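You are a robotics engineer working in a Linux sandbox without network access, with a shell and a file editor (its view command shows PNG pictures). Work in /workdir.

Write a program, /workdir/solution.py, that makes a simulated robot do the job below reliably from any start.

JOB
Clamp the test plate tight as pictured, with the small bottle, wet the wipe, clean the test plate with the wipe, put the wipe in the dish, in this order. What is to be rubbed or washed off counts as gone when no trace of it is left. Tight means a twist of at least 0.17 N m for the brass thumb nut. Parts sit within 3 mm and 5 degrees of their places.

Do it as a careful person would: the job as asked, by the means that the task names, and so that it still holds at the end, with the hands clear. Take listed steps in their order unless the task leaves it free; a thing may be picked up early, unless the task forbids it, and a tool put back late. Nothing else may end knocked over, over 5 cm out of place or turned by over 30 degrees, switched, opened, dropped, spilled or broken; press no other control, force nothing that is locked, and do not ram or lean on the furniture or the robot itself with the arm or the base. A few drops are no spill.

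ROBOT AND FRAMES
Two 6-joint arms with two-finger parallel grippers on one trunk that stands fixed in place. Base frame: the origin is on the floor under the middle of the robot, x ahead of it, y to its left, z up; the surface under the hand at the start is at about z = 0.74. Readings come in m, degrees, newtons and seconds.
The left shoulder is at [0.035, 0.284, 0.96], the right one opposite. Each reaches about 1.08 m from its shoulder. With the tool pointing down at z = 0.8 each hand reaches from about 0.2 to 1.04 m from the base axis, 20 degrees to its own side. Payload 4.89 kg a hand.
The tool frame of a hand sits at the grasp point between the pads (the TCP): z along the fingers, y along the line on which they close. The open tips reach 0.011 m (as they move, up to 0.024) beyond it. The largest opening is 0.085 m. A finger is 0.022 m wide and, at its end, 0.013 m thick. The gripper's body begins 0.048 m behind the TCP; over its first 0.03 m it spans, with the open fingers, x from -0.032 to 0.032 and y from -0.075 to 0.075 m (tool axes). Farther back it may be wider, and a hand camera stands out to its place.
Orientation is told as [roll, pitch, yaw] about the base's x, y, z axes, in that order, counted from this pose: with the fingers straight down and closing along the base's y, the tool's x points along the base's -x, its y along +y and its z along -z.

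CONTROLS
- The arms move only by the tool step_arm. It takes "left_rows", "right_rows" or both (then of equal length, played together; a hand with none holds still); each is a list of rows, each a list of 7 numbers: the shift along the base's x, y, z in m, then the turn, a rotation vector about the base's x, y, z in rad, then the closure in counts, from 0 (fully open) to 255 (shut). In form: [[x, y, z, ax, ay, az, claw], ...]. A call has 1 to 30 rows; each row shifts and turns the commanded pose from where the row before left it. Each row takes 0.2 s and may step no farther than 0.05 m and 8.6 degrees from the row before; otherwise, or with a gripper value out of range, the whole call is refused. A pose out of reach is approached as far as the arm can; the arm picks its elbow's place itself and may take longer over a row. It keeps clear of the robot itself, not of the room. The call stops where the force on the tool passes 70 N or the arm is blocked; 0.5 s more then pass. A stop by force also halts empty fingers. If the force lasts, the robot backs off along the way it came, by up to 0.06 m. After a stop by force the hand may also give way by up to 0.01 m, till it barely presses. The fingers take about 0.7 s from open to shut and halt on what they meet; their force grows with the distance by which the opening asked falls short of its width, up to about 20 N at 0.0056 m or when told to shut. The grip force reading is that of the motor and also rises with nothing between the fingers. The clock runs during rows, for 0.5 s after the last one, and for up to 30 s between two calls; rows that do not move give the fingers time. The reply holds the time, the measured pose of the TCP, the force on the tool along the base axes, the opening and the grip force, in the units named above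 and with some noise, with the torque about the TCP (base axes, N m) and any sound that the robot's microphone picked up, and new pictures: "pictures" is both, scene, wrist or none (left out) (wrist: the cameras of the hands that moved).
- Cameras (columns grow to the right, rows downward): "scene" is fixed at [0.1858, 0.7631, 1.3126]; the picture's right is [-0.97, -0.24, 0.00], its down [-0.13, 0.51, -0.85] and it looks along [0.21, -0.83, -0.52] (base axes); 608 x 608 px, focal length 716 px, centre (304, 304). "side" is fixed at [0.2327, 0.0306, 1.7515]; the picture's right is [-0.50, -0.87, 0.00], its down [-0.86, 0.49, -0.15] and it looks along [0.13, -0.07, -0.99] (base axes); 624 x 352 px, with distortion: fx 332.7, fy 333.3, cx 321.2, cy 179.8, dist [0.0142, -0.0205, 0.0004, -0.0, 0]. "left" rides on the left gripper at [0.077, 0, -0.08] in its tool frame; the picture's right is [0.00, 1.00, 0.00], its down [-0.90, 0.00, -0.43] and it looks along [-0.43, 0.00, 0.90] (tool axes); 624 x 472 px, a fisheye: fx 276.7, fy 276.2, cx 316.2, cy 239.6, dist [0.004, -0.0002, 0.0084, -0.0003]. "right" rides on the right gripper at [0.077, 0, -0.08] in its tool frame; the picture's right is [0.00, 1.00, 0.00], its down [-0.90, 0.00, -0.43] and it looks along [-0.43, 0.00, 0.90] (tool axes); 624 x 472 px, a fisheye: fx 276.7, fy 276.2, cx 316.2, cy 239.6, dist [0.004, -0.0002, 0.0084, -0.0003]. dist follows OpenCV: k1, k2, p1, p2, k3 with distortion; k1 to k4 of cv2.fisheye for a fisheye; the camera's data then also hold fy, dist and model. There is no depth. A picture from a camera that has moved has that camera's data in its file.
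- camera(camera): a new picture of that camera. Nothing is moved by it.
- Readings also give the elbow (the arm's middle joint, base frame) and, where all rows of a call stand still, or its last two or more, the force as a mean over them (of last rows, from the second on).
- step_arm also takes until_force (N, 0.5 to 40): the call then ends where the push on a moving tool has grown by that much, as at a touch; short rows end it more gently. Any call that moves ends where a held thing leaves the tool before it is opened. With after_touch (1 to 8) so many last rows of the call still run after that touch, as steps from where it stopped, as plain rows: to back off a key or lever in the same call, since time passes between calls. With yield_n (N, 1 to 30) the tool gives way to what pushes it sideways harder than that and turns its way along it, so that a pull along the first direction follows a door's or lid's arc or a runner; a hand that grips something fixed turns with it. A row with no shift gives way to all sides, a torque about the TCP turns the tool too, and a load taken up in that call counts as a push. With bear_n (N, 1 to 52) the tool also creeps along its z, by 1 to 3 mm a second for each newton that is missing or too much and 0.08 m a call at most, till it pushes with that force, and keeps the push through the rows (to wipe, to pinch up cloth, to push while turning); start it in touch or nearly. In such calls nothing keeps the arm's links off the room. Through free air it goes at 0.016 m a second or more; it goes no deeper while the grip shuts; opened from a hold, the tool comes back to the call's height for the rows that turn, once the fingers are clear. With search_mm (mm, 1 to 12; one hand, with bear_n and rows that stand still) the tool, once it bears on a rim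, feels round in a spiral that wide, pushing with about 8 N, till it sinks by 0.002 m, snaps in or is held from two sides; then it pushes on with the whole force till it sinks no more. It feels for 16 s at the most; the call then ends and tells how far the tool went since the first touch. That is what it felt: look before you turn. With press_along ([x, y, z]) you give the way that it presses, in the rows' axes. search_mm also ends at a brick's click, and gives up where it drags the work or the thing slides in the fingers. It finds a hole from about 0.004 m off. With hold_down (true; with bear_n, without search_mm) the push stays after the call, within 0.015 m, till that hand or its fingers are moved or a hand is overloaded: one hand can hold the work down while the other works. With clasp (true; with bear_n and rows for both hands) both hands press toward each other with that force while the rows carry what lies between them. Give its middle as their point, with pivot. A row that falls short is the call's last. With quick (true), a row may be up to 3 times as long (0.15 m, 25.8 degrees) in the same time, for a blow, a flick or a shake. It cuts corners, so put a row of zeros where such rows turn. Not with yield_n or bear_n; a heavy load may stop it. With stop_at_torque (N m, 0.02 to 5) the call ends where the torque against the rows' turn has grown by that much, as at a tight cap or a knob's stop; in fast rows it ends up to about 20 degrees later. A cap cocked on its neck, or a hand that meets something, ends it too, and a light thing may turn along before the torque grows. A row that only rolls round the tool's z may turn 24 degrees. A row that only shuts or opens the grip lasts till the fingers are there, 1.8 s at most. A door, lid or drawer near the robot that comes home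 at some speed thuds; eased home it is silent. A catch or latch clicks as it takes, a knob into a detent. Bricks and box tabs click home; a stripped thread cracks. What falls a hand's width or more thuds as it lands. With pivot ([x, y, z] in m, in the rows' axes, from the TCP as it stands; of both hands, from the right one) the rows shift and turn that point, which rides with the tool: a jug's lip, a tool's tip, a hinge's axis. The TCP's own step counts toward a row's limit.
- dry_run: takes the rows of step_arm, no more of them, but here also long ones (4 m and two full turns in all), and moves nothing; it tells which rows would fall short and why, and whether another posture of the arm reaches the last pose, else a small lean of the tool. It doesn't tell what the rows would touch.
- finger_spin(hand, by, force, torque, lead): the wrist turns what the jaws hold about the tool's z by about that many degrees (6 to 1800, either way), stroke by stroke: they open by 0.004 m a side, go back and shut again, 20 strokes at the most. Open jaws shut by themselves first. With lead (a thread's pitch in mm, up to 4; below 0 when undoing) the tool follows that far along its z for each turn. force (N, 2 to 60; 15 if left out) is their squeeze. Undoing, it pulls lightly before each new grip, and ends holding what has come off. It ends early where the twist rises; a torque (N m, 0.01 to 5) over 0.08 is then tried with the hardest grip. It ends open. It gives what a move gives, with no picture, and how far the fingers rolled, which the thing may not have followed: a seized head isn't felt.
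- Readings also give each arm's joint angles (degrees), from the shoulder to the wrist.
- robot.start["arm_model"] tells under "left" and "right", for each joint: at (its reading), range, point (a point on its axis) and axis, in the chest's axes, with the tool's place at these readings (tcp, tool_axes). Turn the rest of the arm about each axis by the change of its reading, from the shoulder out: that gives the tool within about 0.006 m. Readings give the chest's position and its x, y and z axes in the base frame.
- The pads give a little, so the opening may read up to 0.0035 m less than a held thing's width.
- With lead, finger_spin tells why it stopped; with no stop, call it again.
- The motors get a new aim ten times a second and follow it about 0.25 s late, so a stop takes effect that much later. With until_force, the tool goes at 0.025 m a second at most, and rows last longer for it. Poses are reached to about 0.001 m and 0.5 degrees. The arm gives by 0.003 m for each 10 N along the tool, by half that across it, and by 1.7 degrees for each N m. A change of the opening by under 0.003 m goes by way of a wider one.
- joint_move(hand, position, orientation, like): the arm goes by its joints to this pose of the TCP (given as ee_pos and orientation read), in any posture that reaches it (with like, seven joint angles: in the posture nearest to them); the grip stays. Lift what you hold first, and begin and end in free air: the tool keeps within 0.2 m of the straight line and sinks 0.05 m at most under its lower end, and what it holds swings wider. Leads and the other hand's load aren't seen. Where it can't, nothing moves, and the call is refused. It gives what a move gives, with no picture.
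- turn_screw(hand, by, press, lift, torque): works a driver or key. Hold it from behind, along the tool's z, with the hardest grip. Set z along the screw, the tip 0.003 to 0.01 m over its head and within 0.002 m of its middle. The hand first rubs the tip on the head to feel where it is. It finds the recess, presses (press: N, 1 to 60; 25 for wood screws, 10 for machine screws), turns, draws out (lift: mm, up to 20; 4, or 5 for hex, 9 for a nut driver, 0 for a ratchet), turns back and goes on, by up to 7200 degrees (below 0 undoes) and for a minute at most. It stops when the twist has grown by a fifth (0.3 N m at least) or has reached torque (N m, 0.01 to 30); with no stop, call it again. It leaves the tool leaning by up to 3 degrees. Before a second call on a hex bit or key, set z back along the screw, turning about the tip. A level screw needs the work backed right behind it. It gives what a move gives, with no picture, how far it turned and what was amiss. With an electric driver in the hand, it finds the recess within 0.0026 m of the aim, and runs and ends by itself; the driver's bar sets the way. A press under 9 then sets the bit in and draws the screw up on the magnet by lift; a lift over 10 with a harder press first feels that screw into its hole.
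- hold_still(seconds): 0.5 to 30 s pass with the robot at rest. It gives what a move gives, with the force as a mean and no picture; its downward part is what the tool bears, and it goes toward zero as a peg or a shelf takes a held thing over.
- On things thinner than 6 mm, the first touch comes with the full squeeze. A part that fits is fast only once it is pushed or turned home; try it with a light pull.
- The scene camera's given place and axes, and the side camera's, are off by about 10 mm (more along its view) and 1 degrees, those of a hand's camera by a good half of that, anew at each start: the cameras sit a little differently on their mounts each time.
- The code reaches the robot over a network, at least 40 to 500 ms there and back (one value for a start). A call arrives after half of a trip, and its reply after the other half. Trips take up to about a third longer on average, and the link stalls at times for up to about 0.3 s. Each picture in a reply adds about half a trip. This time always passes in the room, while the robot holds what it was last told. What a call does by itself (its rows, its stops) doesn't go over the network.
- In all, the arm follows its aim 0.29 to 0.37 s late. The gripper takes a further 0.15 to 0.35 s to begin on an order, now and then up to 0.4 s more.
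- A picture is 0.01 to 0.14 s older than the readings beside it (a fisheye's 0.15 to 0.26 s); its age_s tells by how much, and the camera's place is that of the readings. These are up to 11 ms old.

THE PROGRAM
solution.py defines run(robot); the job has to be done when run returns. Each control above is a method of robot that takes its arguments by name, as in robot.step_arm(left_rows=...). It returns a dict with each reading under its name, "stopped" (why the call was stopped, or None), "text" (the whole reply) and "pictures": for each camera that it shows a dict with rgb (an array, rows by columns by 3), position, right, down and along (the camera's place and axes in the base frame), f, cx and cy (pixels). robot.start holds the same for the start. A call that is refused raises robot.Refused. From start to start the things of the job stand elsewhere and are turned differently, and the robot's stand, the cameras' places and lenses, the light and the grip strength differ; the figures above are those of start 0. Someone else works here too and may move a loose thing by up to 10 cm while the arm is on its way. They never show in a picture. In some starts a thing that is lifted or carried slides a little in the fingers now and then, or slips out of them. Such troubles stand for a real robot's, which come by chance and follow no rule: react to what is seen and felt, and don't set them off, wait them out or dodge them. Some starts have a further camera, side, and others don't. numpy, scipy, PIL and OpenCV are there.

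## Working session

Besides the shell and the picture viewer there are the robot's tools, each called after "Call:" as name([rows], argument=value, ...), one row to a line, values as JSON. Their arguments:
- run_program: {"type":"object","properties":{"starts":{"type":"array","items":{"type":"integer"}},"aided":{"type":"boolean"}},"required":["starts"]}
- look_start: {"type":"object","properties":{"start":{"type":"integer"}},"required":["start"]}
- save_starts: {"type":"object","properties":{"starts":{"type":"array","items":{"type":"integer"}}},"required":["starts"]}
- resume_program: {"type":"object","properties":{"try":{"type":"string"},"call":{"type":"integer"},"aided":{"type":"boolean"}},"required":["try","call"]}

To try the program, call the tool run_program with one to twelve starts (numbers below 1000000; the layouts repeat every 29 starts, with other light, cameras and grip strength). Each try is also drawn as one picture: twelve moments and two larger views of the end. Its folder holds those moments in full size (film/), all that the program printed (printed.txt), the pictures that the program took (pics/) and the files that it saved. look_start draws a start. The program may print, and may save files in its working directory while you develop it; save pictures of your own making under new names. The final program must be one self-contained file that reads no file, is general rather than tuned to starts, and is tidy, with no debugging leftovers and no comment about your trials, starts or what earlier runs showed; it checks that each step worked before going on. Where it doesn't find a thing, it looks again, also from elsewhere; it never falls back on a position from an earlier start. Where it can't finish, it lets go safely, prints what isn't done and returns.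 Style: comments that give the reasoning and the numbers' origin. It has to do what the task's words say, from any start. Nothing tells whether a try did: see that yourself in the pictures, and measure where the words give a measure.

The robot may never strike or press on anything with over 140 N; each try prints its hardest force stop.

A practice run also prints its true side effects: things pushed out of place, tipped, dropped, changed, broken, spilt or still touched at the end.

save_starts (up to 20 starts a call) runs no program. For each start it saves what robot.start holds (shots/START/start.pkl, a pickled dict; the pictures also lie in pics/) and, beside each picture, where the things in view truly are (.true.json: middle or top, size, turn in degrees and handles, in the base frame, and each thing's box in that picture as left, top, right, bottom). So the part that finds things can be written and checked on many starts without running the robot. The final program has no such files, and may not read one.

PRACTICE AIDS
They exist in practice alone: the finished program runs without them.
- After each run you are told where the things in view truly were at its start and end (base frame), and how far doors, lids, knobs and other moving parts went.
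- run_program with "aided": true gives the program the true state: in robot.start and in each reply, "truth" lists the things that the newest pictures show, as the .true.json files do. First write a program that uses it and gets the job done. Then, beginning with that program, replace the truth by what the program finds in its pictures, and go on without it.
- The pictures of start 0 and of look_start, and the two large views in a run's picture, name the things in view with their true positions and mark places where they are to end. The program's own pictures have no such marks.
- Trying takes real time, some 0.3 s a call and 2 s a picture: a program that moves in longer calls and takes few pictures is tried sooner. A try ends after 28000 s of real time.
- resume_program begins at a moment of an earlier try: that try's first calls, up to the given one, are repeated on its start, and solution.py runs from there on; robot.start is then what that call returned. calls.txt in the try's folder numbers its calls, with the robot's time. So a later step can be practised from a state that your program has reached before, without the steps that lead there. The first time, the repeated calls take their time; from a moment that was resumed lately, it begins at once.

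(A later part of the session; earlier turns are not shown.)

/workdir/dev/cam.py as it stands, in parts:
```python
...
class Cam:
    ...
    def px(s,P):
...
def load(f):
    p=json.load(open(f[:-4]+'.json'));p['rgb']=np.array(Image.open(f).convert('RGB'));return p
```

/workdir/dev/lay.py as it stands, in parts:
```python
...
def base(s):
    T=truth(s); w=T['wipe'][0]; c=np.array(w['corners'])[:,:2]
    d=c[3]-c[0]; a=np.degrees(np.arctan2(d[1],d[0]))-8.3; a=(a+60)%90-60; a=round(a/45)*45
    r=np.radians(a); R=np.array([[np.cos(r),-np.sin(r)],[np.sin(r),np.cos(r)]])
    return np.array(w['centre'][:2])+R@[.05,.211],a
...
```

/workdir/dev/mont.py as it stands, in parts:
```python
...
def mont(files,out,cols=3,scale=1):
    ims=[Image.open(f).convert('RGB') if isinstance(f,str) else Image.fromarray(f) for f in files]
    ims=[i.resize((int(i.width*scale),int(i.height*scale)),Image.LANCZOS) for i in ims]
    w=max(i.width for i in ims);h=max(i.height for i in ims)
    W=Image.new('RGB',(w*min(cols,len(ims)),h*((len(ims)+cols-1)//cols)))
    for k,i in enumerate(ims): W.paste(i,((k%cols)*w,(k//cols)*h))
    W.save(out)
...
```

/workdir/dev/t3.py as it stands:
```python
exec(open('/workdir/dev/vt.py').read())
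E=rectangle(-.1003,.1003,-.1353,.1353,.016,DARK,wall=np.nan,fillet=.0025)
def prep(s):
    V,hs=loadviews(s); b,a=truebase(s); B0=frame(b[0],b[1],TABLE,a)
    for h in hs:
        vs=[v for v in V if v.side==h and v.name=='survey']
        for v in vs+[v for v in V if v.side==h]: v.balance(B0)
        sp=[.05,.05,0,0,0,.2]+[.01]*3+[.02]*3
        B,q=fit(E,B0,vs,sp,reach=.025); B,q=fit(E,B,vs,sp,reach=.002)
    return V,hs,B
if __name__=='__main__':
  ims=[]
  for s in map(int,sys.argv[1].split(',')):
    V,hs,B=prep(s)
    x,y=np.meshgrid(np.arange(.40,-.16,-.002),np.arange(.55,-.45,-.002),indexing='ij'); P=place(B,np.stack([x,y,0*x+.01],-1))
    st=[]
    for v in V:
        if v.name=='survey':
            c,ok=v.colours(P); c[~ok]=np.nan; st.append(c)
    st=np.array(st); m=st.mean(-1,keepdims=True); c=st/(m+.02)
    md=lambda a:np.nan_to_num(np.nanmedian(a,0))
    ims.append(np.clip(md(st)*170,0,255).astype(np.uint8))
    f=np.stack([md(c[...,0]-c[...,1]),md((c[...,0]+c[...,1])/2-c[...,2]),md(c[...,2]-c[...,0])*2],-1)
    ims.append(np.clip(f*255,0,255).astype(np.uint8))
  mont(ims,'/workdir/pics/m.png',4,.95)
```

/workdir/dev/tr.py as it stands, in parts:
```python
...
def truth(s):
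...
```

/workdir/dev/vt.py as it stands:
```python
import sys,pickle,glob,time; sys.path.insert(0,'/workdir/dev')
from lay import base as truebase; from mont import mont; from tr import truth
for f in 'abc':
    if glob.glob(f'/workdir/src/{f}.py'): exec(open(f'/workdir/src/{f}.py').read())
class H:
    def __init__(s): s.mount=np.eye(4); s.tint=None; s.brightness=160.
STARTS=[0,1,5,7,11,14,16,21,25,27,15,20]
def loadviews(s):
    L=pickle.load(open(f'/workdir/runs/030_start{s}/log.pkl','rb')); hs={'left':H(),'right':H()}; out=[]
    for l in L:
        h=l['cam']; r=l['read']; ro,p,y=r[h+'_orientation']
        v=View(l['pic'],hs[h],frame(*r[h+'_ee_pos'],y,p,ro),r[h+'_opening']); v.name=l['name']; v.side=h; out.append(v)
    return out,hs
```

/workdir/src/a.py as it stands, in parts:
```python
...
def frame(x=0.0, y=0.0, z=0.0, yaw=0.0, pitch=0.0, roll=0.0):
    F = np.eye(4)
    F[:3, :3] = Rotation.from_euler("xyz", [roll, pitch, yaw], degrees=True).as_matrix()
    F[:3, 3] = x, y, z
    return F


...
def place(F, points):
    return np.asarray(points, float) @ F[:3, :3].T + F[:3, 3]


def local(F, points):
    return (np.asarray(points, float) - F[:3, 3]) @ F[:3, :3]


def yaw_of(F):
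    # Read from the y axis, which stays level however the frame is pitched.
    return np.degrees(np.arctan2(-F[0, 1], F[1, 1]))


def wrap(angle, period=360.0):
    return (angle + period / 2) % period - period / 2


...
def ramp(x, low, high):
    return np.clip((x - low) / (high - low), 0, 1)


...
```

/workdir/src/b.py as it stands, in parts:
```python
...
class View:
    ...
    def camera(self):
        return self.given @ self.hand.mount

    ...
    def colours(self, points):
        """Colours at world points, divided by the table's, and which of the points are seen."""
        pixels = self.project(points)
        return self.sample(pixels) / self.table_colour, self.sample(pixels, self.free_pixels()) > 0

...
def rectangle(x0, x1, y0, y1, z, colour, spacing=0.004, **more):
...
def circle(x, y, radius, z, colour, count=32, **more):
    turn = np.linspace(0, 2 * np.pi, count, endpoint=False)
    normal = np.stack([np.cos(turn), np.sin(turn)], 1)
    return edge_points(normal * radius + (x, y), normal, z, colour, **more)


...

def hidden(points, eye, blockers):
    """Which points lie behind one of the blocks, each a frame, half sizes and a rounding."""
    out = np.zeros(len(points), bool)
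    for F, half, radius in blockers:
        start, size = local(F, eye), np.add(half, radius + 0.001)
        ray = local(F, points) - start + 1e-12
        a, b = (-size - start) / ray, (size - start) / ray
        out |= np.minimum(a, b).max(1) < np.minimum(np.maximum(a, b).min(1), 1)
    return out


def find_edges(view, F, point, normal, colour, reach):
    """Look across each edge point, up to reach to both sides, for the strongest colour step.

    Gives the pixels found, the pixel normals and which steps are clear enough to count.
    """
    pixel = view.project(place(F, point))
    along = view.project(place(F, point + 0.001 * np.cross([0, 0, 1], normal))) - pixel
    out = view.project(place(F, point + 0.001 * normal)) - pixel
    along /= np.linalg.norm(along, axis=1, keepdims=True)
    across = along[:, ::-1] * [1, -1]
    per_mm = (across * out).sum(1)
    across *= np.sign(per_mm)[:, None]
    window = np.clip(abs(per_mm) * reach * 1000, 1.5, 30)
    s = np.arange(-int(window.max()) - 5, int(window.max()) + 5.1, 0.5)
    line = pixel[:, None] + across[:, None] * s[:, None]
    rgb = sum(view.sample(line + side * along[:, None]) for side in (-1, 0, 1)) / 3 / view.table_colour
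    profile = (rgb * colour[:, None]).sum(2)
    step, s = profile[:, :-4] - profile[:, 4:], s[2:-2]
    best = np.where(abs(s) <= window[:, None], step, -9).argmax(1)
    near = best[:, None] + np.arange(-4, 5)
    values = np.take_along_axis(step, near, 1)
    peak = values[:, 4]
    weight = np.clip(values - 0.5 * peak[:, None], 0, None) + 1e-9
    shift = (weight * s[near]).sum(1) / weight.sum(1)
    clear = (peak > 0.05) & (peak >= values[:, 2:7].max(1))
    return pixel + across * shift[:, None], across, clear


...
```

View /workdir/pics/m.png

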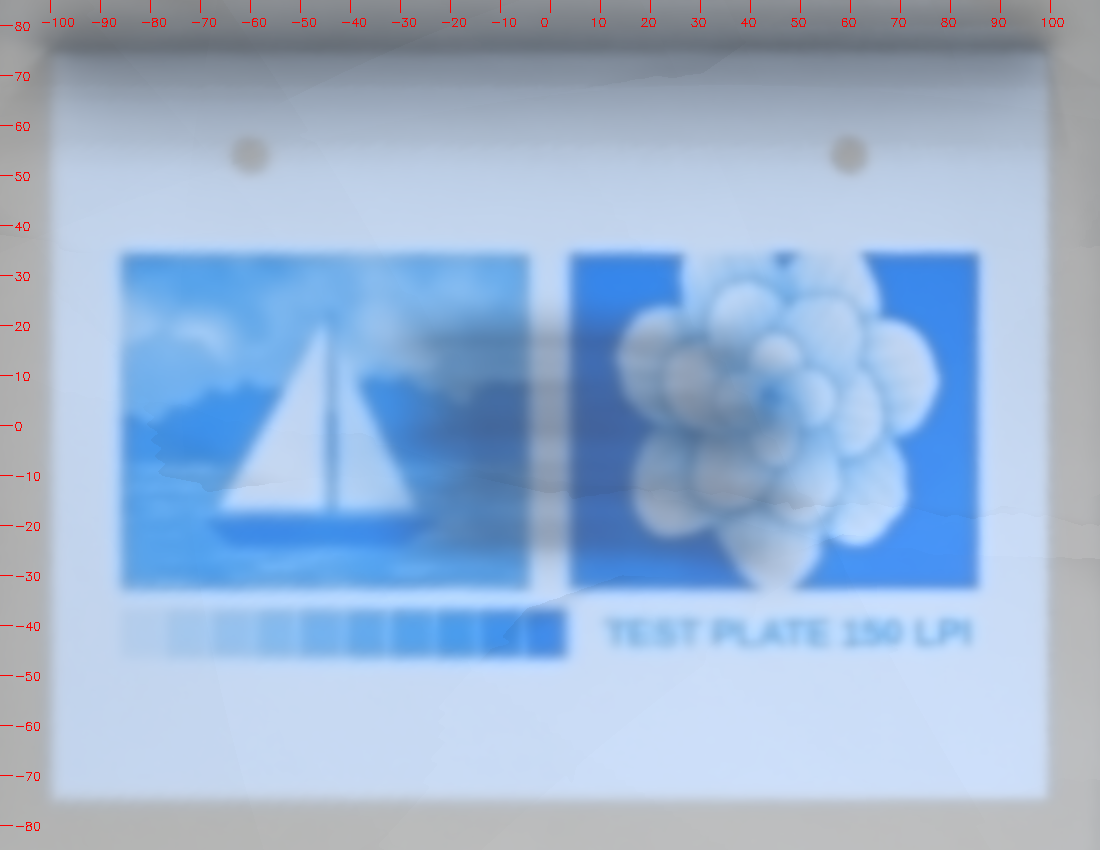

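```bash
cd /workdir && python3 - <<'E'
import numpy as np
im=np.load('/tmp/plate.npy'); b=im[...,2]-im[...,0]
U=np.arange(-110,110,.2)+.1; Vv=np.arange(85,-85,-.2)-.1
def e(ax,c,r):
    if ax=='u': p=b[(Vv>r[0])&(Vv<r[1])].mean(0); s=U
    else: p=b[:,(U>r[0])&(U<r[1])].mean(1); s=Vv
    d=np.abs(np.gradient(p)); m=abs(s-c)<1.8; w=np.clip(d[m]-.5*d[m].max(),0,None); return round((w*s[m]).sum()/w.sum(),2)
print([e('u',c,(-28,30)) for c in(-100,-86,-4,4,86,100)],[e('v',c,r) for c,r in((34.5,(-80,-10)),(34.5,(8,22)),(34.5,(68,82)),(-32.5,(-80,-50)),(-32.5,(8,38)),(-32.5,(55,82)),(-46.5,(-40,0)),(-75,(-80,80)))],e('u',3.5,(-45,-38)))
for c in(-60,60):
    m=(U[None]-c)**2+(Vv[:,None]-54)**2<36; w=np.clip(np.median(b[(np.abs(U[None]-c)<9)&(np.abs(Vv[:,None]-54)<9)])-b-.05,0,None)*m
    print((w*U[None]).sum()/w.sum(),(w*Vv[:,None]).sum()/w.sum())
E
python3 - <<'E'
import sys,pickle; sys.path.insert(0,'/workdir/dev')
from cam import *; from mont import mont; from tr import truth
ims=[]
for s in (5,25,7,21,27,1):
    L=pickle.load(open(f'/workdir/runs/030_start{s}/log.pkl','rb')); t=truth(s)['small bottle cap'][0]
    for l in [l for l in L if l['cam']=='right' and l['name']!='low'][:6]:
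        c=Cam(l['pic']); q=c.px(np.array(t['centre'])); im=cv2.getRectSubPix(c.rgb,(110,110),tuple(map(float,q))); ims.append(im)
mont(ims,'/workdir/pics/m.png',12,1.4)
E
```

```text
[np.float64(-99.85), np.float64(-85.87), np.float64(-4.0), np.float64(3.93), np.float64(85.79), np.float64(99.82)] [np.float64(34.49), np.float64(34.44), np.float64(34.5), np.float64(-32.5), np.float64(-32.85), np.float64(-32.69), np.float64(-46.46), np.float64(-75.0)] 3.4
-59.94597563213665 54.20189337011307
59.897990549811865 54.15214255270934
```

View /workdir/pics/m.png

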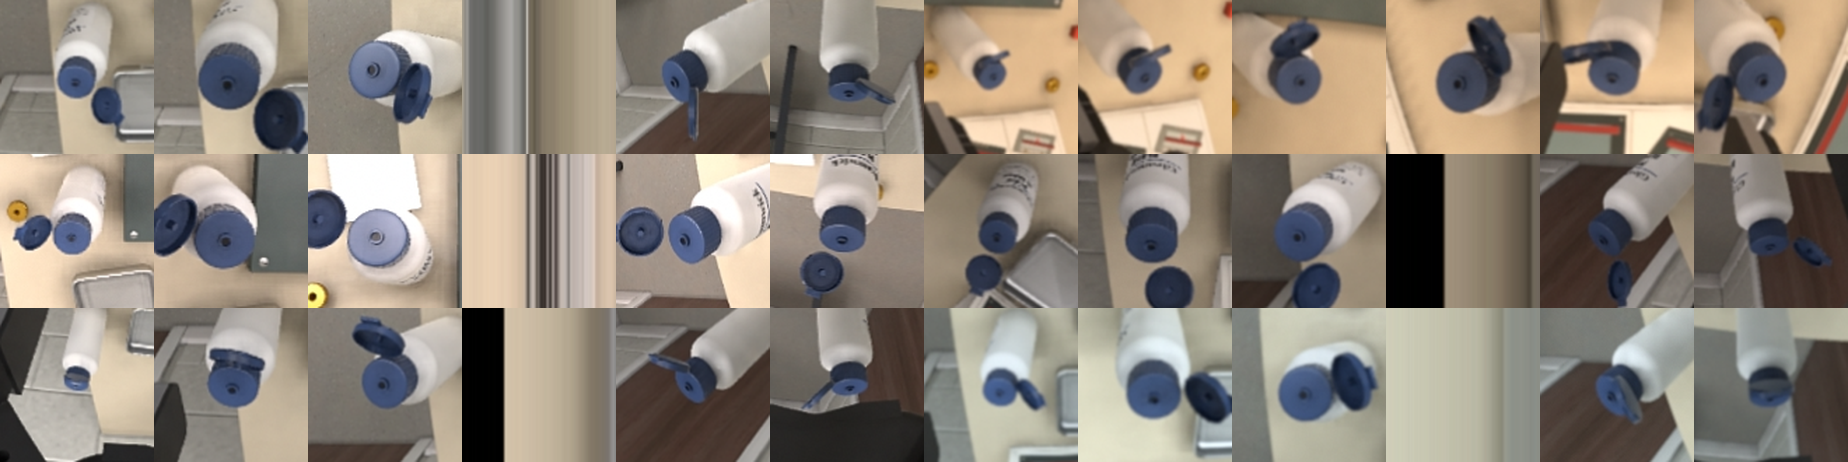

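```bash
cd /workdir && cat > src/c.py <<'E'


# ---------------------------------------------------------------- the things of the job

class Thing:
    """A thing with its frame at the middle of its underside and x along its length.

    size is its box, tone tells from table-balanced colours how much a spot looks like it,
    edges are fitted to pictures, and blocks (middle, half sizes, rounding) stand for it when
    the hand has to keep clear.  period is the turn after which it looks the same (0: round).
    """

    def __init__(self, name, size, tone, edges, period, blocks=None, level=None):
        self.name, self.size, self.tone, self.edges, self.period = name, np.array(size), tone, edges, period
        self.shape = blocks or [((0, 0, size[2] / 2), self.size / 2, 0.0)]
        self.level = size[2] * 0.7 if level is None else level
        self.frame = None

    def blocks(self, F=None):
        F = self.frame if F is None else F
        return [] if F is None else [(F @ frame(*middle), half, radius) for middle, half, radius in self.shape]

    def template(self, u, v):
        """The tone expected at these spots: 1 on the thing, 0 in a rim round it, else nan."""
        if self.period:
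            outside = np.maximum(abs(u) - self.size[0] / 2, abs(v) - self.size[1] / 2)
        else:
            outside = np.hypot(u, v) - self.size[0] / 2
        return np.where(outside < 0.012, 1 - ramp(outside, -0.001, 0.003), np.nan)


class Plate(Thing):
    """The plate looks pale, with two blue pictures and a step wedge that tell its turn."""

    def template(self, u, v):
        tone = 0.35 * super().template(u, v)
        tone[(abs(abs(u) - 0.045) < 0.041) & (abs(v - 0.001) < 0.0335)] = 1
        tone[(abs(u + 0.02) < 0.024) & (abs(v + 0.0415) < 0.005)] = 1
        tone[np.hypot(u - 0.046, v - 0.003) < 0.031] = 0.55
        tone[(v > -0.018) & (abs(u + 0.046) < 0.5 * (0.022 - v))] = 0.4
        return tone


def chroma(rgb, weights):
    """A colour difference with the brightness divided out, so that shadows don't count."""
    return rgb @ np.array(weights, np.float32) / (rgb.mean(-1) + 0.02)


# The limits lie between the table (0) and the things: bare metal and white cloth read about
# 0.25 on BLUE, the print and the cap 0.5 to 1, the red bar 1.2 on RED, brass 1 on YELLOW.
def grey_tone(rgb):
    return ramp(chroma(rgb, BLUE), 0.04, 0.16)


def print_tone(rgb):
    return ramp(chroma(rgb, BLUE), 0.0, 0.75)


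def red_tone(rgb):
    return ramp(chroma(rgb, RED), 0.35, 0.8)


def brass_tone(rgb):
    return ramp(chroma(rgb, YELLOW), 0.12, 0.45) * (1 - red_tone(rgb))


def navy_tone(rgb):
    return ramp(chroma(rgb, BLUE), 0.42, 0.62) * (1 - ramp(rgb[..., 1], 0.75, 0.9))


def dark_tone(rgb):
    return 1 - ramp(rgb.mean(-1), 0.6, 0.85)


BASE_TOP, SHEET = 0.016, 0.0006
STUD_X, STUD_Y, STUD_TOP = 0.054, 0.060, 0.037
PIN_X, PIN_TOP = -0.063, 0.0275
HOLE = (0.5, 0, -1)  # a hole is darker or, with the table behind it, less blue than the metal


def make_base():
    studs = [((STUD_X, y, STUD_TOP / 2), (0, 0, STUD_TOP / 2 - 0.003), 0.003) for y in (-STUD_Y, STUD_Y)]
    pins = [((PIN_X, y, PIN_TOP / 2), (0, 0, PIN_TOP / 2 - 0.003), 0.003) for y in (-0.11, 0.11)]
    # The foot lies in its own shadow, so only the rounded top edges are used.
    edges = rectangle(-0.1003, 0.1003, -0.1353, 0.1353, BASE_TOP, DARK, wall=np.nan, fillet=0.0025)
    return Thing("base", (0.2, 0.27, BASE_TOP), dark_tone, edges, 180,
                 [((0, 0, BASE_TOP / 2), (0.1, 0.135, BASE_TOP / 2), 0)] + studs + pins, BASE_TOP)


def make_plate():
    # The lip stands along the +y edge, next to the holes.
    edges = np.concatenate([rectangle(x0, x1, -0.0327, 0.0343, SHEET, BLUE, 0.003)
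                            for x0, x1 in ((-0.086, -0.004), (0.004, 0.086))])
    edges = edges[(abs(edges[:, 0] - 0.046) > 0.021) | (edges[:, 4] < 0.5)]  # the flower reaches the rim
    wedge = rectangle(-0.06, 0.0035, -0.0466, -0.0367, SHEET, BLUE, 0.003)
    rim = rectangle(-0.1, 0.1, -0.075, 0.075, SHEET, BLUE, 0.008)
    edges = np.concatenate([edges, wedge[wedge[:, 4] < -0.5], rim[rim[:, 4] < 0.5]]
                           + [circle(x, STUD_X, 0.0036, SHEET, HOLE, 16) for x in (-STUD_Y, STUD_Y)])
    return Plate("plate", (0.2, 0.15, 0.018), print_tone, edges, 360,
                 [((0, 0, 0), (0.1, 0.075, SHEET / 2), 0), ((0, 0.075, 0.009), (0.1, SHEET / 2, 0.009), 0)], SHEET)


def make_head_bar():
    edges = np.concatenate([rectangle(-0.095, 0.095, -0.011, 0.011, 0.013, BLUE, wall=0.013)]
                           + [circle(x, 0, 0.0038, 0.013, HOLE, 20) for x in (-STUD_Y, STUD_Y)])
    return Thing("silver bar", (0.19, 0.022, 0.013), grey_tone, edges, 180)


def make_tail_bar():
    return Thing("red bar", (0.24, 0.018, 0.015), red_tone,
                 rectangle(-0.12, 0.12, -0.009, 0.009, 0.015, RED, wall=0.015), 180)


def make_nut():
    edges = np.r_[circle(0, 0, 0.0125, 0.015, YELLOW, 40, wall=0.015), circle(0, 0, 0.003, 0.015, DARK, 16)]
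    return Thing("nut", (0.025, 0.025, 0.015), brass_tone, edges, 0, [((0, 0, 0.0035), (0, 0, 0), 0.0135)])


def make_bottle():
    # It is found by its cap; x points the way that the open lid hangs.
    blocks = [((0, 0, 0.06), (0, 0, 0.05), 0.025), ((0, 0, 0.137), (0, 0, 0), 0.02),
              ((0.031, 0, 0.162), (0, 0, 0), 0.019)]
    return Thing("bottle", (0.034, 0.034, 0.175), navy_tone,
                 circle(0, 0, 0.016, 0.147, (-1, 0, 0.7), 40, wall=0.017), 0, blocks, 0.141)


def make_wipe():
    return Thing("wipe", (0.075, 0.075, 0.004), grey_tone,
                 rectangle(-0.0375, 0.0375, -0.0375, 0.0375, 0.004, BLUE, wall=0.003), 90)


def make_dish():
    walls = [((x * 0.061, y * 0.051, 0.011), (0.004 if x else 0.065, 0.004 if y else 0.055, 0.011), 0)
             for x, y in ((1, 0), (-1, 0), (0, 1), (0, -1))]
    return Thing("dish", (0.13, 0.11, 0.022), grey_tone,
                 rectangle(-0.065, 0.065, -0.055, 0.055, 0.022, BLUE, wall=np.nan), 180, walls)


# ---------------------------------------------------------------- searching

def top_view(tone, views, points, blockers):
    """The median tone over the views at a grid of world points; nan where none sees them."""
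    layers = []
    for view in views:
        rgb, seen = view.colours(points)
        seen &= ~hidden(points.reshape(-1, 3), view.camera[:3, 3], blockers).reshape(seen.shape)
        # Views flatter than 20 degrees smear too much.
        ray = points - view.camera[:3, 3]
        seen &= np.hypot(ray[..., 0], ray[..., 1]) < -2.75 * ray[..., 2]
        layers.append(np.where(seen, tone(rgb), np.nan))
    layers = np.sort(layers, 0)
    count = np.isfinite(layers).sum(0, keepdims=True)
    middle = [np.take_along_axis(layers, np.maximum(k, 0), 0)[0] for k in ((count - 1) // 2, count // 2)]
    return (middle[0] + middle[1]) / 2


def likely_places(thing, views, area, blockers, count, cell=0.003):
    """Slide and turn the thing's template over a top view; gives the best (score, frame).

    area is a frame on the surface and the x and y limits of the search in it.
    """
    F, (x0, x1), (y0, y1) = area
    x, y = np.meshgrid(np.arange(x0, x1, cell), np.arange(y0, y1, cell), indexing="ij")
    tone = top_view(thing.tone, views, place(F, np.stack([x, y, 0 * x + thing.level], -1)), blockers)
    seen = np.isfinite(tone).astype(np.float32)
    tone = np.nan_to_num(tone).astype(np.float32)
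    span = np.arange(-int(np.hypot(*thing.size[:2]) / 2 / cell) - 6, int(np.hypot(*thing.size[:2]) / 2 / cell) + 7)
    a, b = np.meshgrid(span * cell, span * cell, indexing="ij")

    def correlate(image, kernel):
        return cv2.filter2D(image, -1, kernel.astype(np.float32), borderType=cv2.BORDER_CONSTANT)

    turns = np.arange(0, thing.period or 1, 4)
    scores = []
    for turn in np.radians(turns):
        t = thing.template(a * np.cos(turn) + b * np.sin(turn), b * np.cos(turn) - a * np.sin(turn))
        w = np.isfinite(t) / np.isfinite(t).sum()
        spread, t = np.nanvar(t), np.nan_to_num(t)
        share = correlate(seen, w)
        error = correlate(tone ** 2, w) - 2 * correlate(tone, w * t) + correlate(seen, w * t * t)
        # 1 is a perfect match and 0 no better than a plain surface; hidden parts count as half.
        scores.append(np.where(share > 0.3, (1 - error / (share + 1e-6) / spread) * (1 + share) / 2, -1))
    scores, out = np.array(scores), []
    for _ in range(count):
        k, i, j = np.unravel_index(scores.argmax(), scores.shape)
        out.append((scores[k, i, j], F @ frame(x[i, j], y[i, j], 0, turns[k])))
        alike = abs(wrap(turns - turns[k], thing.period or 360)) < 30
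        scores[alike, max(i - 6, 0):i + 7, max(j - 6, 0):j + 7] = -1
    return out


def flat(thing):
    """The spread for a fit of a thing that lies flat at a known height."""
    return [0.01, 0.01, 0, 0, 0, 0.1 if thing.period else 0]


def search(thing, views, area, blockers, cell=0.003):
    """The frame in which the thing's look and edges both match the views best, or None."""
    best, result = 0.0, None
    for score, F in likely_places(thing, views, area, blockers, 3, cell):
        if score > 0.25:
            F, quality = fit(thing.edges, F, views, flat(thing), 2.5 * cell, blockers)
            if quality > 0.4 and score * quality > best:
                best, result = score * quality, F
    return result


def turn_to_lid(F, views):
    """Turn the bottle's frame so that x points where the lid, a disc leaning 50 degrees, is seen."""
    disc = place(frame(0.031, 0, 0.162, pitch=-50), circle(0, 0, 0.009, 0, DARK, 8)[:, :3])
    turns = np.arange(0, 360, 4)
    points = np.array([place(F @ frame(yaw=turn), disc) for turn in turns])
    tones = [np.where(seen, navy_tone(rgb), 0.3) for rgb, seen in (view.colours(points) for view in views)]
    score = ndimage.gaussian_filter1d(np.mean(tones, (0, 2)), 3, mode="wrap")
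    return F @ frame(yaw=turns[score.argmax()])
E
cat > dev/t5.py <<'E'
__name__='x'; exec(open('/workdir/dev/t3.py').read())
NAMES={'plate':'test plate','silver bar':'head clamp bar','red bar':'tail clamp bar','nut':'brass thumb nut','bottle':'small bottle','wipe':'wipe','dish':'dish'}
for s in (STARTS if len(sys.argv)<2 else map(int,sys.argv[1].split(','))):
    V,hs,B=prep(s); T=truth(s); base=make_base(); base.frame=B; vs=[v for v in V if v.name=='survey']
    area=(B,(-.17,.37),(-.45,.5)); bl=base.blocks()[:1]; line=f'{s}: '
    for mk in (make_bottle,make_plate,make_tail_bar,make_dish,make_wipe,make_head_bar,make_nut,make_nut):
        th=mk(); t0=time.time(); c=likely_places(th,vs,area,bl,3); qs=[round(float(fit(th.edges,F,vs,flat(th),.0075,bl)[1]),2) for _,F in c]
        F=search(th,vs,area,bl)
        if F is None: print('   ',th.name,'NONE',[round(float(x[0]),2) for x in c],qs); continue
        if th.name=='bottle': F=turn_to_lid(F,vs)@frame(yaw=-90)
        t=min(T[NAMES[th.name]],key=lambda t:np.hypot(*(t['centre'][:2]-F[:2,3])))
        e=(F[:2,3]-t['centre'][:2])*1e3; ey=wrap(yaw_of(F)-t.get('yaw',0),360 if th.name=='bottle' else th.period or 1)
        if th.name=='bottle': F=F@frame(yaw=90)
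        th.frame=F; bl=bl+(th.blocks() if th.name!='dish' else [(F@frame(z=.011),th.size/2,0)])
        print('   ',s,th.name,e.round(1),round(ey,1),[round(float(x[0]),2) for x in c],qs,round(time.time()-t0,1))
E
python3 dev/t5.py 0,5,11,25,7
```

```text
    0 bottle [ 1. -2.] 6.0 [0.63, 0.53, 0.33] [0.0, 0.0, 0.75] 0.8
    plate NONE [0.31, 0.31, 0.31] [0.15, 0.3, 0.16]
    0 red bar [ 1.3 -0.6] -0.2 [0.76, 0.54, 0.49] [0.97, 0.79, 0.74] 3.9
    0 dish [ 0.6 -0.1] -0.5 [0.92, 0.54, 0.52] [0.93, 0.46, 0.35] 4.4
    0 wipe [ 0.6 -2. ] 8.0 [0.93, 0.41, 0.39] [0.89, 0.34, 0.14] 3.1
    0 silver bar [ 0.6 -1.3] -0.5 [0.88, 0.66, 0.65] [0.74, 0.0, 0.0] 3.6
    0 nut [ 0.  -1.5] 0.0 [0.81, 0.7, 0.7] [0.65, 0.59, 0.64] 2.6
    0 nut [-0.2 -0.1] 0.0 [0.74, 0.7, 0.7] [0.0, 0.59, 0.64] 2.6
    5 bottle [ 0.7 -1.5] 15.1 [0.62, 0.6, 0.5] [0.0, 0.69, 0.0] 0.7
    5 plate [ 0.8 -1.2] 0.1 [0.66, 0.37, 0.27] [0.93, 0.72, 0.29] 5.7
    5 red bar [ 1.2 -0.1] 0.3 [0.91, 0.71, 0.64] [0.87, 0.7, 0.73] 4.3
    5 dish [-0.2 -0.8] -0.0 [0.92, 0.38, 0.38] [0.9, 0.35, 0.13] 4.7
    5 wipe [ 0.2 -2. ] 8.0 [0.92, 0.4, 0.38] [0.86, 0.15, 0.07] 3.4
    5 silver bar [ 0.2 -1. ] -0.3 [0.92, 0.64, 0.61] [0.61, 0.2, 0.31] 4.4
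    5 nut [ 0.5 -0.7] 0.1 [0.88, 0.85, 0.72] [0.68, 0.64, 0.05] 2.9
    5 nut [-0.1 -1. ] 0.1 [0.85, 0.79, 0.72] [0.64, 0.0, 0.05] 2.9
    11 bottle [ 1.4 -1.2] -20.9 [0.63, 0.56, 0.5] [0.0, 0.77, 0.0] 0.8
    plate NONE [0.34, 0.33, 0.32] [0.14, 0.13, 0.12]
    11 red bar [1.1 1.9] 0.0 [0.77, 0.6, 0.55] [0.68, 0.53, 0.57] 4.0
    11 dish [0.3 1.4] 0.4 [0.9, 0.55, 0.37] [0.92, 0.6, 0.0] 5.0
    11 wipe [0.  0.1] 8.1 [0.96, 0.45, 0.43] [0.81, 0.15, 0.06] 4.0
    11 silver bar [0.8 0.3] 0.3 [0.84, 0.62, 0.58] [0.65, 0.31, 0.14] 5.6
    11 nut [0.2 1.3] 0.1 [0.85, 0.85, 0.7] [0.61, 0.65, 0.13] 3.4
    11 nut [-0.1  0.9] 0.1 [0.85, 0.76, 0.7] [0.61, 0.0, 0.13] 3.5
    25 bottle [ 1.7 -1.1] -3.1 [0.61, 0.59, 0.52] [0.0, 0.73, 0.0] 1.1
    25 plate [ 0.4 -1.1] -0.5 [0.83, 0.58, 0.31] [0.96, 0.72, 0.21] 8.3
    25 red bar [1.4 0.6] -0.5 [0.9, 0.76, 0.74] [0.68, 0.58, 0.5] 5.9
    25 dish [ 0.2 -0.8] 0.2 [0.89, 0.31, 0.3] [0.76, 0.3, 0.21] 6.3
    25 wipe [ 0.1 -1.9] 7.9 [0.9, 0.37, 0.32] [0.89, 0.28, 0.33] 4.7
    25 silver bar [ 1.1 -1. ] -0.2 [0.91, 0.62, 0.61] [0.72, 0.0, 0.38] 5.5
    25 nut [-1.1 -1.2] -0.1 [0.86, 0.82, 0.67] [0.59, 0.63, 0.06] 3.7
    25 nut [-0.2 -1. ] -0.1 [0.86, 0.75, 0.67] [0.59, 0.0, 0.06] 3.6
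    7 bottle [ 1.3 -1.4] -1.0 [0.58, 0.57, 0.47] [0.0, 0.0, 0.75] 0.8
    7 plate [ 1.6 -0.6] -0.4 [0.84, 0.55, 0.29] [0.99, 0.75, 0.21] 8.2
    7 red bar [0.9 0.2] 0.0 [0.82, 0.6, 0.56] [0.87, 0.76, 0.72] 6.0
    7 dish [ 1.2 -0.1] 0.4 [0.9, 0.31, 0.3] [0.9, 0.23, 0.36] 6.8
    7 wipe [ 0.4 -1.7] 8.0 [0.92, 0.37, 0.36] [0.81, 0.14, 0.17] 4.7
    7 silver bar [ 1.3 -1.3] -0.5 [0.9, 0.68, 0.62] [0.69, 0.33, 0.0] 6.0
    7 nut [ 0.3 -0.3] 0.0 [0.87, 0.78, 0.74] [0.73, 0.69, 0.0] 3.7
    7 nut [-0.  -0.6] 0.0 [0.78, 0.75, 0.74] [0.69, 0.0, 0.0] 3.9
```

```bash
cd /workdir && python3 - <<'E'
import re
p='/workdir/src/b.py'; s=open(p).read()
old=s[s.index('def hidden('):s.index('def find_edges')]
new='''def hidden(points, eye, blockers):
    """Which points lie behind one of the blocks, each a frame, half sizes and a rounding."""
    out = np.zeros(len(points), bool)
    rays = points - eye
    length = (rays ** 2).sum(1)
    for F, half, radius in blockers:
        start, size = local(F, eye), np.add(half, radius + 0.001)
        near = start @ start - (rays @ (F[:3, 3] - eye)) ** 2 / length < size @ size
        ray = rays[near] @ F[:3, :3] + 1e-12
        a, b = (-size - start) / ray, (size - start) / ray
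        out[near] |= np.minimum(a, b).max(1) < np.minimum(np.maximum(a, b).min(1), 1)
    return out


'''
open(p,'w').write(s.replace(old,new))
E
cat > dev/t6.py <<'E'
__name__='x'; exec(open('/workdir/dev/t3.py').read())
ims=[]
for s in map(int,sys.argv[1].split(',')):
    V,hs,B=prep(s); base=make_base(); base.frame=B; vs=[v for v in V if v.name=='survey']
    x,y=np.meshgrid(np.arange(.37,-.17,-.002),np.arange(.5,-.45,-.002),indexing='ij')
    for mk in (make_bottle,make_plate):
        th=mk(); t=top_view(th.tone,vs,place(B,np.stack([x,y,0*x+th.level],-1)),base.blocks()[:1])
        im=np.repeat((np.nan_to_num(t)*255).astype(np.uint8)[...,None],3,-1); im[np.isnan(t)]=(120,0,0); ims.append(im)
mont(ims,'/workdir/pics/m.png',4,1)
E
python3 dev/t6.py 0,11,5,25
```

```text
(no output)
```

View /workdir/pics/m.png

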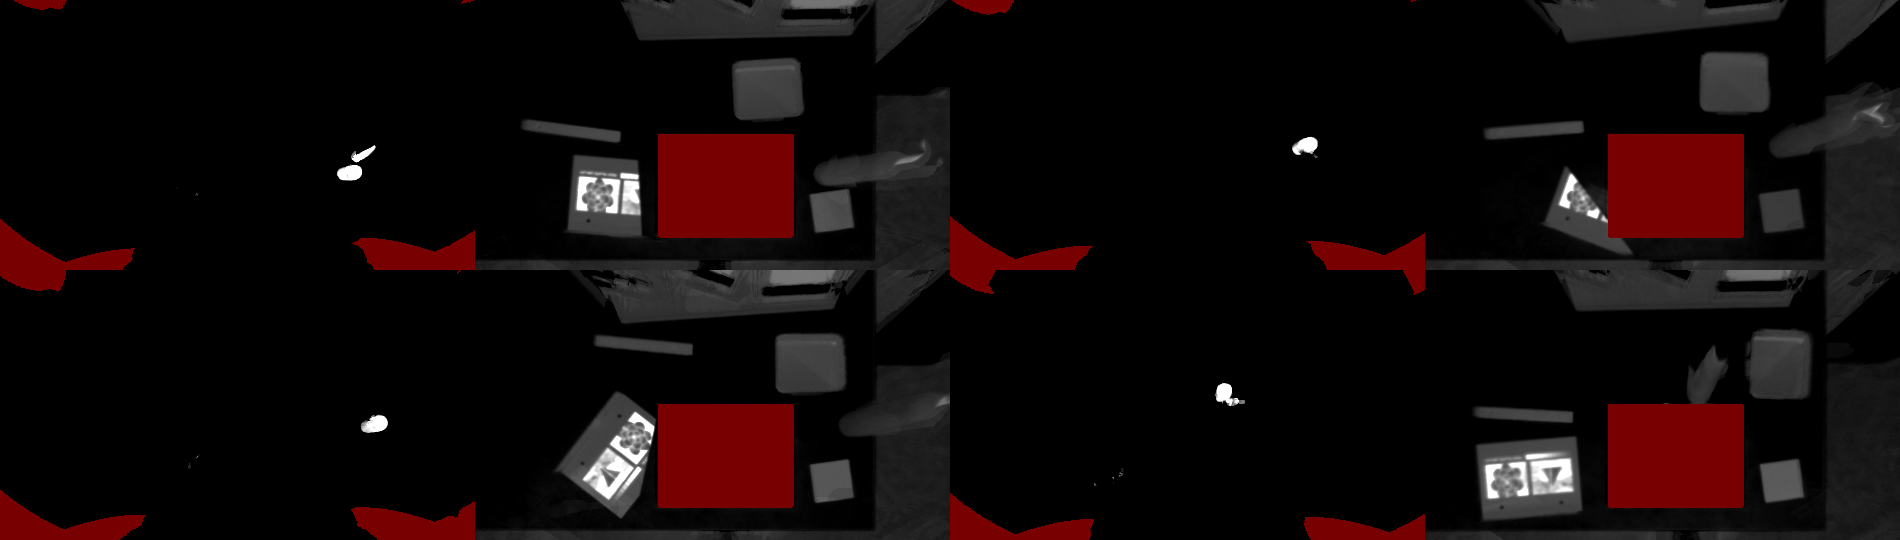

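```bash
cd /workdir; ls; ls src dev runs; cat src/a.py
```

```text
dev
pics
runs
shots
solution.py
src
start0
truth.txt
dev:
cal1.py
cam.py
e1.py
e10.py
e11.py
e12.py
e13.py
e14.py
e15.py
e16.py
e17.py
e18.py
e19.py
e2.py
e3.py
e4.py
e5.py
e6.py
e7.py
e8.py
e9.py
gaps.py
kin.py
lay.py
lib0.py
m2.py
m3.py
mont.py
mos.py
pl.py
t1.py
t2.py
t3.py
t4.py
t5.py
t6.py
tr.py
vt.py

runs:
003_start0
004_start3
005_start3
006_start3
007_start3
008_start3
009_start3
010_start3
011_start3
012_start3
013_start3
014_start3
015_start3
016_start3
017_start3
018_start3
019_start3
020_start3
021_start3
022_start3
023_start3
024_start3
025_start0
025_start11
026_start0
026_start11
027_start3
028_start3
029_start3
030_start0
030_start1
030_start11
030_start14
030_start15
030_start16
030_start20
030_start21
030_start25
030_start27
030_start5
030_start7

src:
a.py
b.py
c.py
"""Clamp the test plate, wet the wipe, clean the plate and put the wipe in the dish.

The clamp base is fixed to the table.  It is the frame for the whole job and the target on
which both hand cameras are calibrated.  Loose things are found by colour in top views made
from several pictures, and measured by fitting their edges to close pictures, also in the hand.
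Lengths are in m and angles in degrees.  The sizes of things were measured on the parts; those
of the gripper come from its description.
"""
import itertools

import cv2
import numpy as np
from scipy import ndimage
from scipy.spatial.transform import Rotation

TABLE = 0.74


class Trouble(Exception):
    """A step went wrong; it may be tried again after a new look."""


# ---------------------------------------------------------------- frames

def frame(x=0.0, y=0.0, z=0.0, yaw=0.0, pitch=0.0, roll=0.0):
    F = np.eye(4)
    F[:3, :3] = Rotation.from_euler("xyz", [roll, pitch, yaw], degrees=True).as_matrix()
    F[:3, 3] = x, y, z
    return F


def twist(v):
    """The frame of a shift v[:3] and a rotation vector v[3:] (rad)."""
    F = np.eye(4)
    F[:3, :3] = cv2.Rodrigues(np.array(v[3:], float))[0]
    F[:3, 3] = v[:3]
    return F


def step_between(A, B):
    """Shift and rotation vector, in the robot's axes, that lead from frame A to frame B."""
    return np.r_[B[:3, 3] - A[:3, 3], Rotation.from_matrix(B[:3, :3] @ A[:3, :3].T).as_rotvec()]


def stepped(A, step):
    B = twist(step)
    B[:3, :3] = B[:3, :3] @ A[:3, :3]
    B[:3, 3] += A[:3, 3]
    return B


def place(F, points):
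    return np.asarray(points, float) @ F[:3, :3].T + F[:3, 3]


def local(F, points):
    return (np.asarray(points, float) - F[:3, 3]) @ F[:3, :3]


def yaw_of(F):
    # Read from the y axis, which stays level however the frame is pitched.
    return np.degrees(np.arctan2(-F[0, 1], F[1, 1]))


def wrap(angle, period=360.0):
    return (angle + period / 2) % period - period / 2


def apart(A, B):
    return np.hypot(*(A[:2, 3] - B[:2, 3]))


def ramp(x, low, high):
    return np.clip((x - low) / (high - low), 0, 1)


# ---------------------------------------------------------------- the gripper's shape

def claw_for(opening):
    """Closure count that gives this opening (measured on the gripper)."""
    return int(round(np.interp(opening, [0, 0.018, 0.035, 0.052, 0.085], [255, 200, 150, 100, 0])))


def tip_depth(opening):
    """How far the fingertips reach beyond the TCP; they swing forward as they shut."""
    return np.interp(opening, [0.025, 0.035, 0.052, 0.07, 0.085], [0.024, 0.0232, 0.0208, 0.0165, 0.011])


def gripper_balls(opening):
    """The gripper as balls (x, y, z, radius) in the hand frame.

    The hand frame sits at the TCP and is parallel to the robot's axes when the orientation
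    reads zero: z leads back to the wrist, the fingers close along y, the camera is at -x.
    """
    tip, pad = -tip_depth(opening), opening / 2
    balls = [(0, 0, 0.078, 0.032), (0, 0, 0.105, 0.04), (0, 0, 0.135, 0.04), (0, 0, 0.17, 0.042),
             (-0.084, 0, 0.094, 0.026), (-0.055, 0, 0.112, 0.016), (0.048, 0, 0.115, 0.02)]
    for side in (-1, 1):
        balls += [(x, side * (pad + 0.0065), tip + z, 0.0065)
                  for x in (-0.005, 0.005) for z in (0.005, 0.014, 0.023, 0.032, 0.041)]
        balls += [(x, side * (pad + y), tip + z, 0.011)
                  for x in (-0.007, 0.007) for y, z in ((0.011, 0.054), (0.023, 0.054))]
        balls += [(0, side * (0.046 + pad / 4), 0.062, 0.018), (0, side * 0.046, 0.085, 0.018),
                  (0, side * (0.018 + pad / 2), tip + 0.074, 0.018)]
    return np.array(balls)
```

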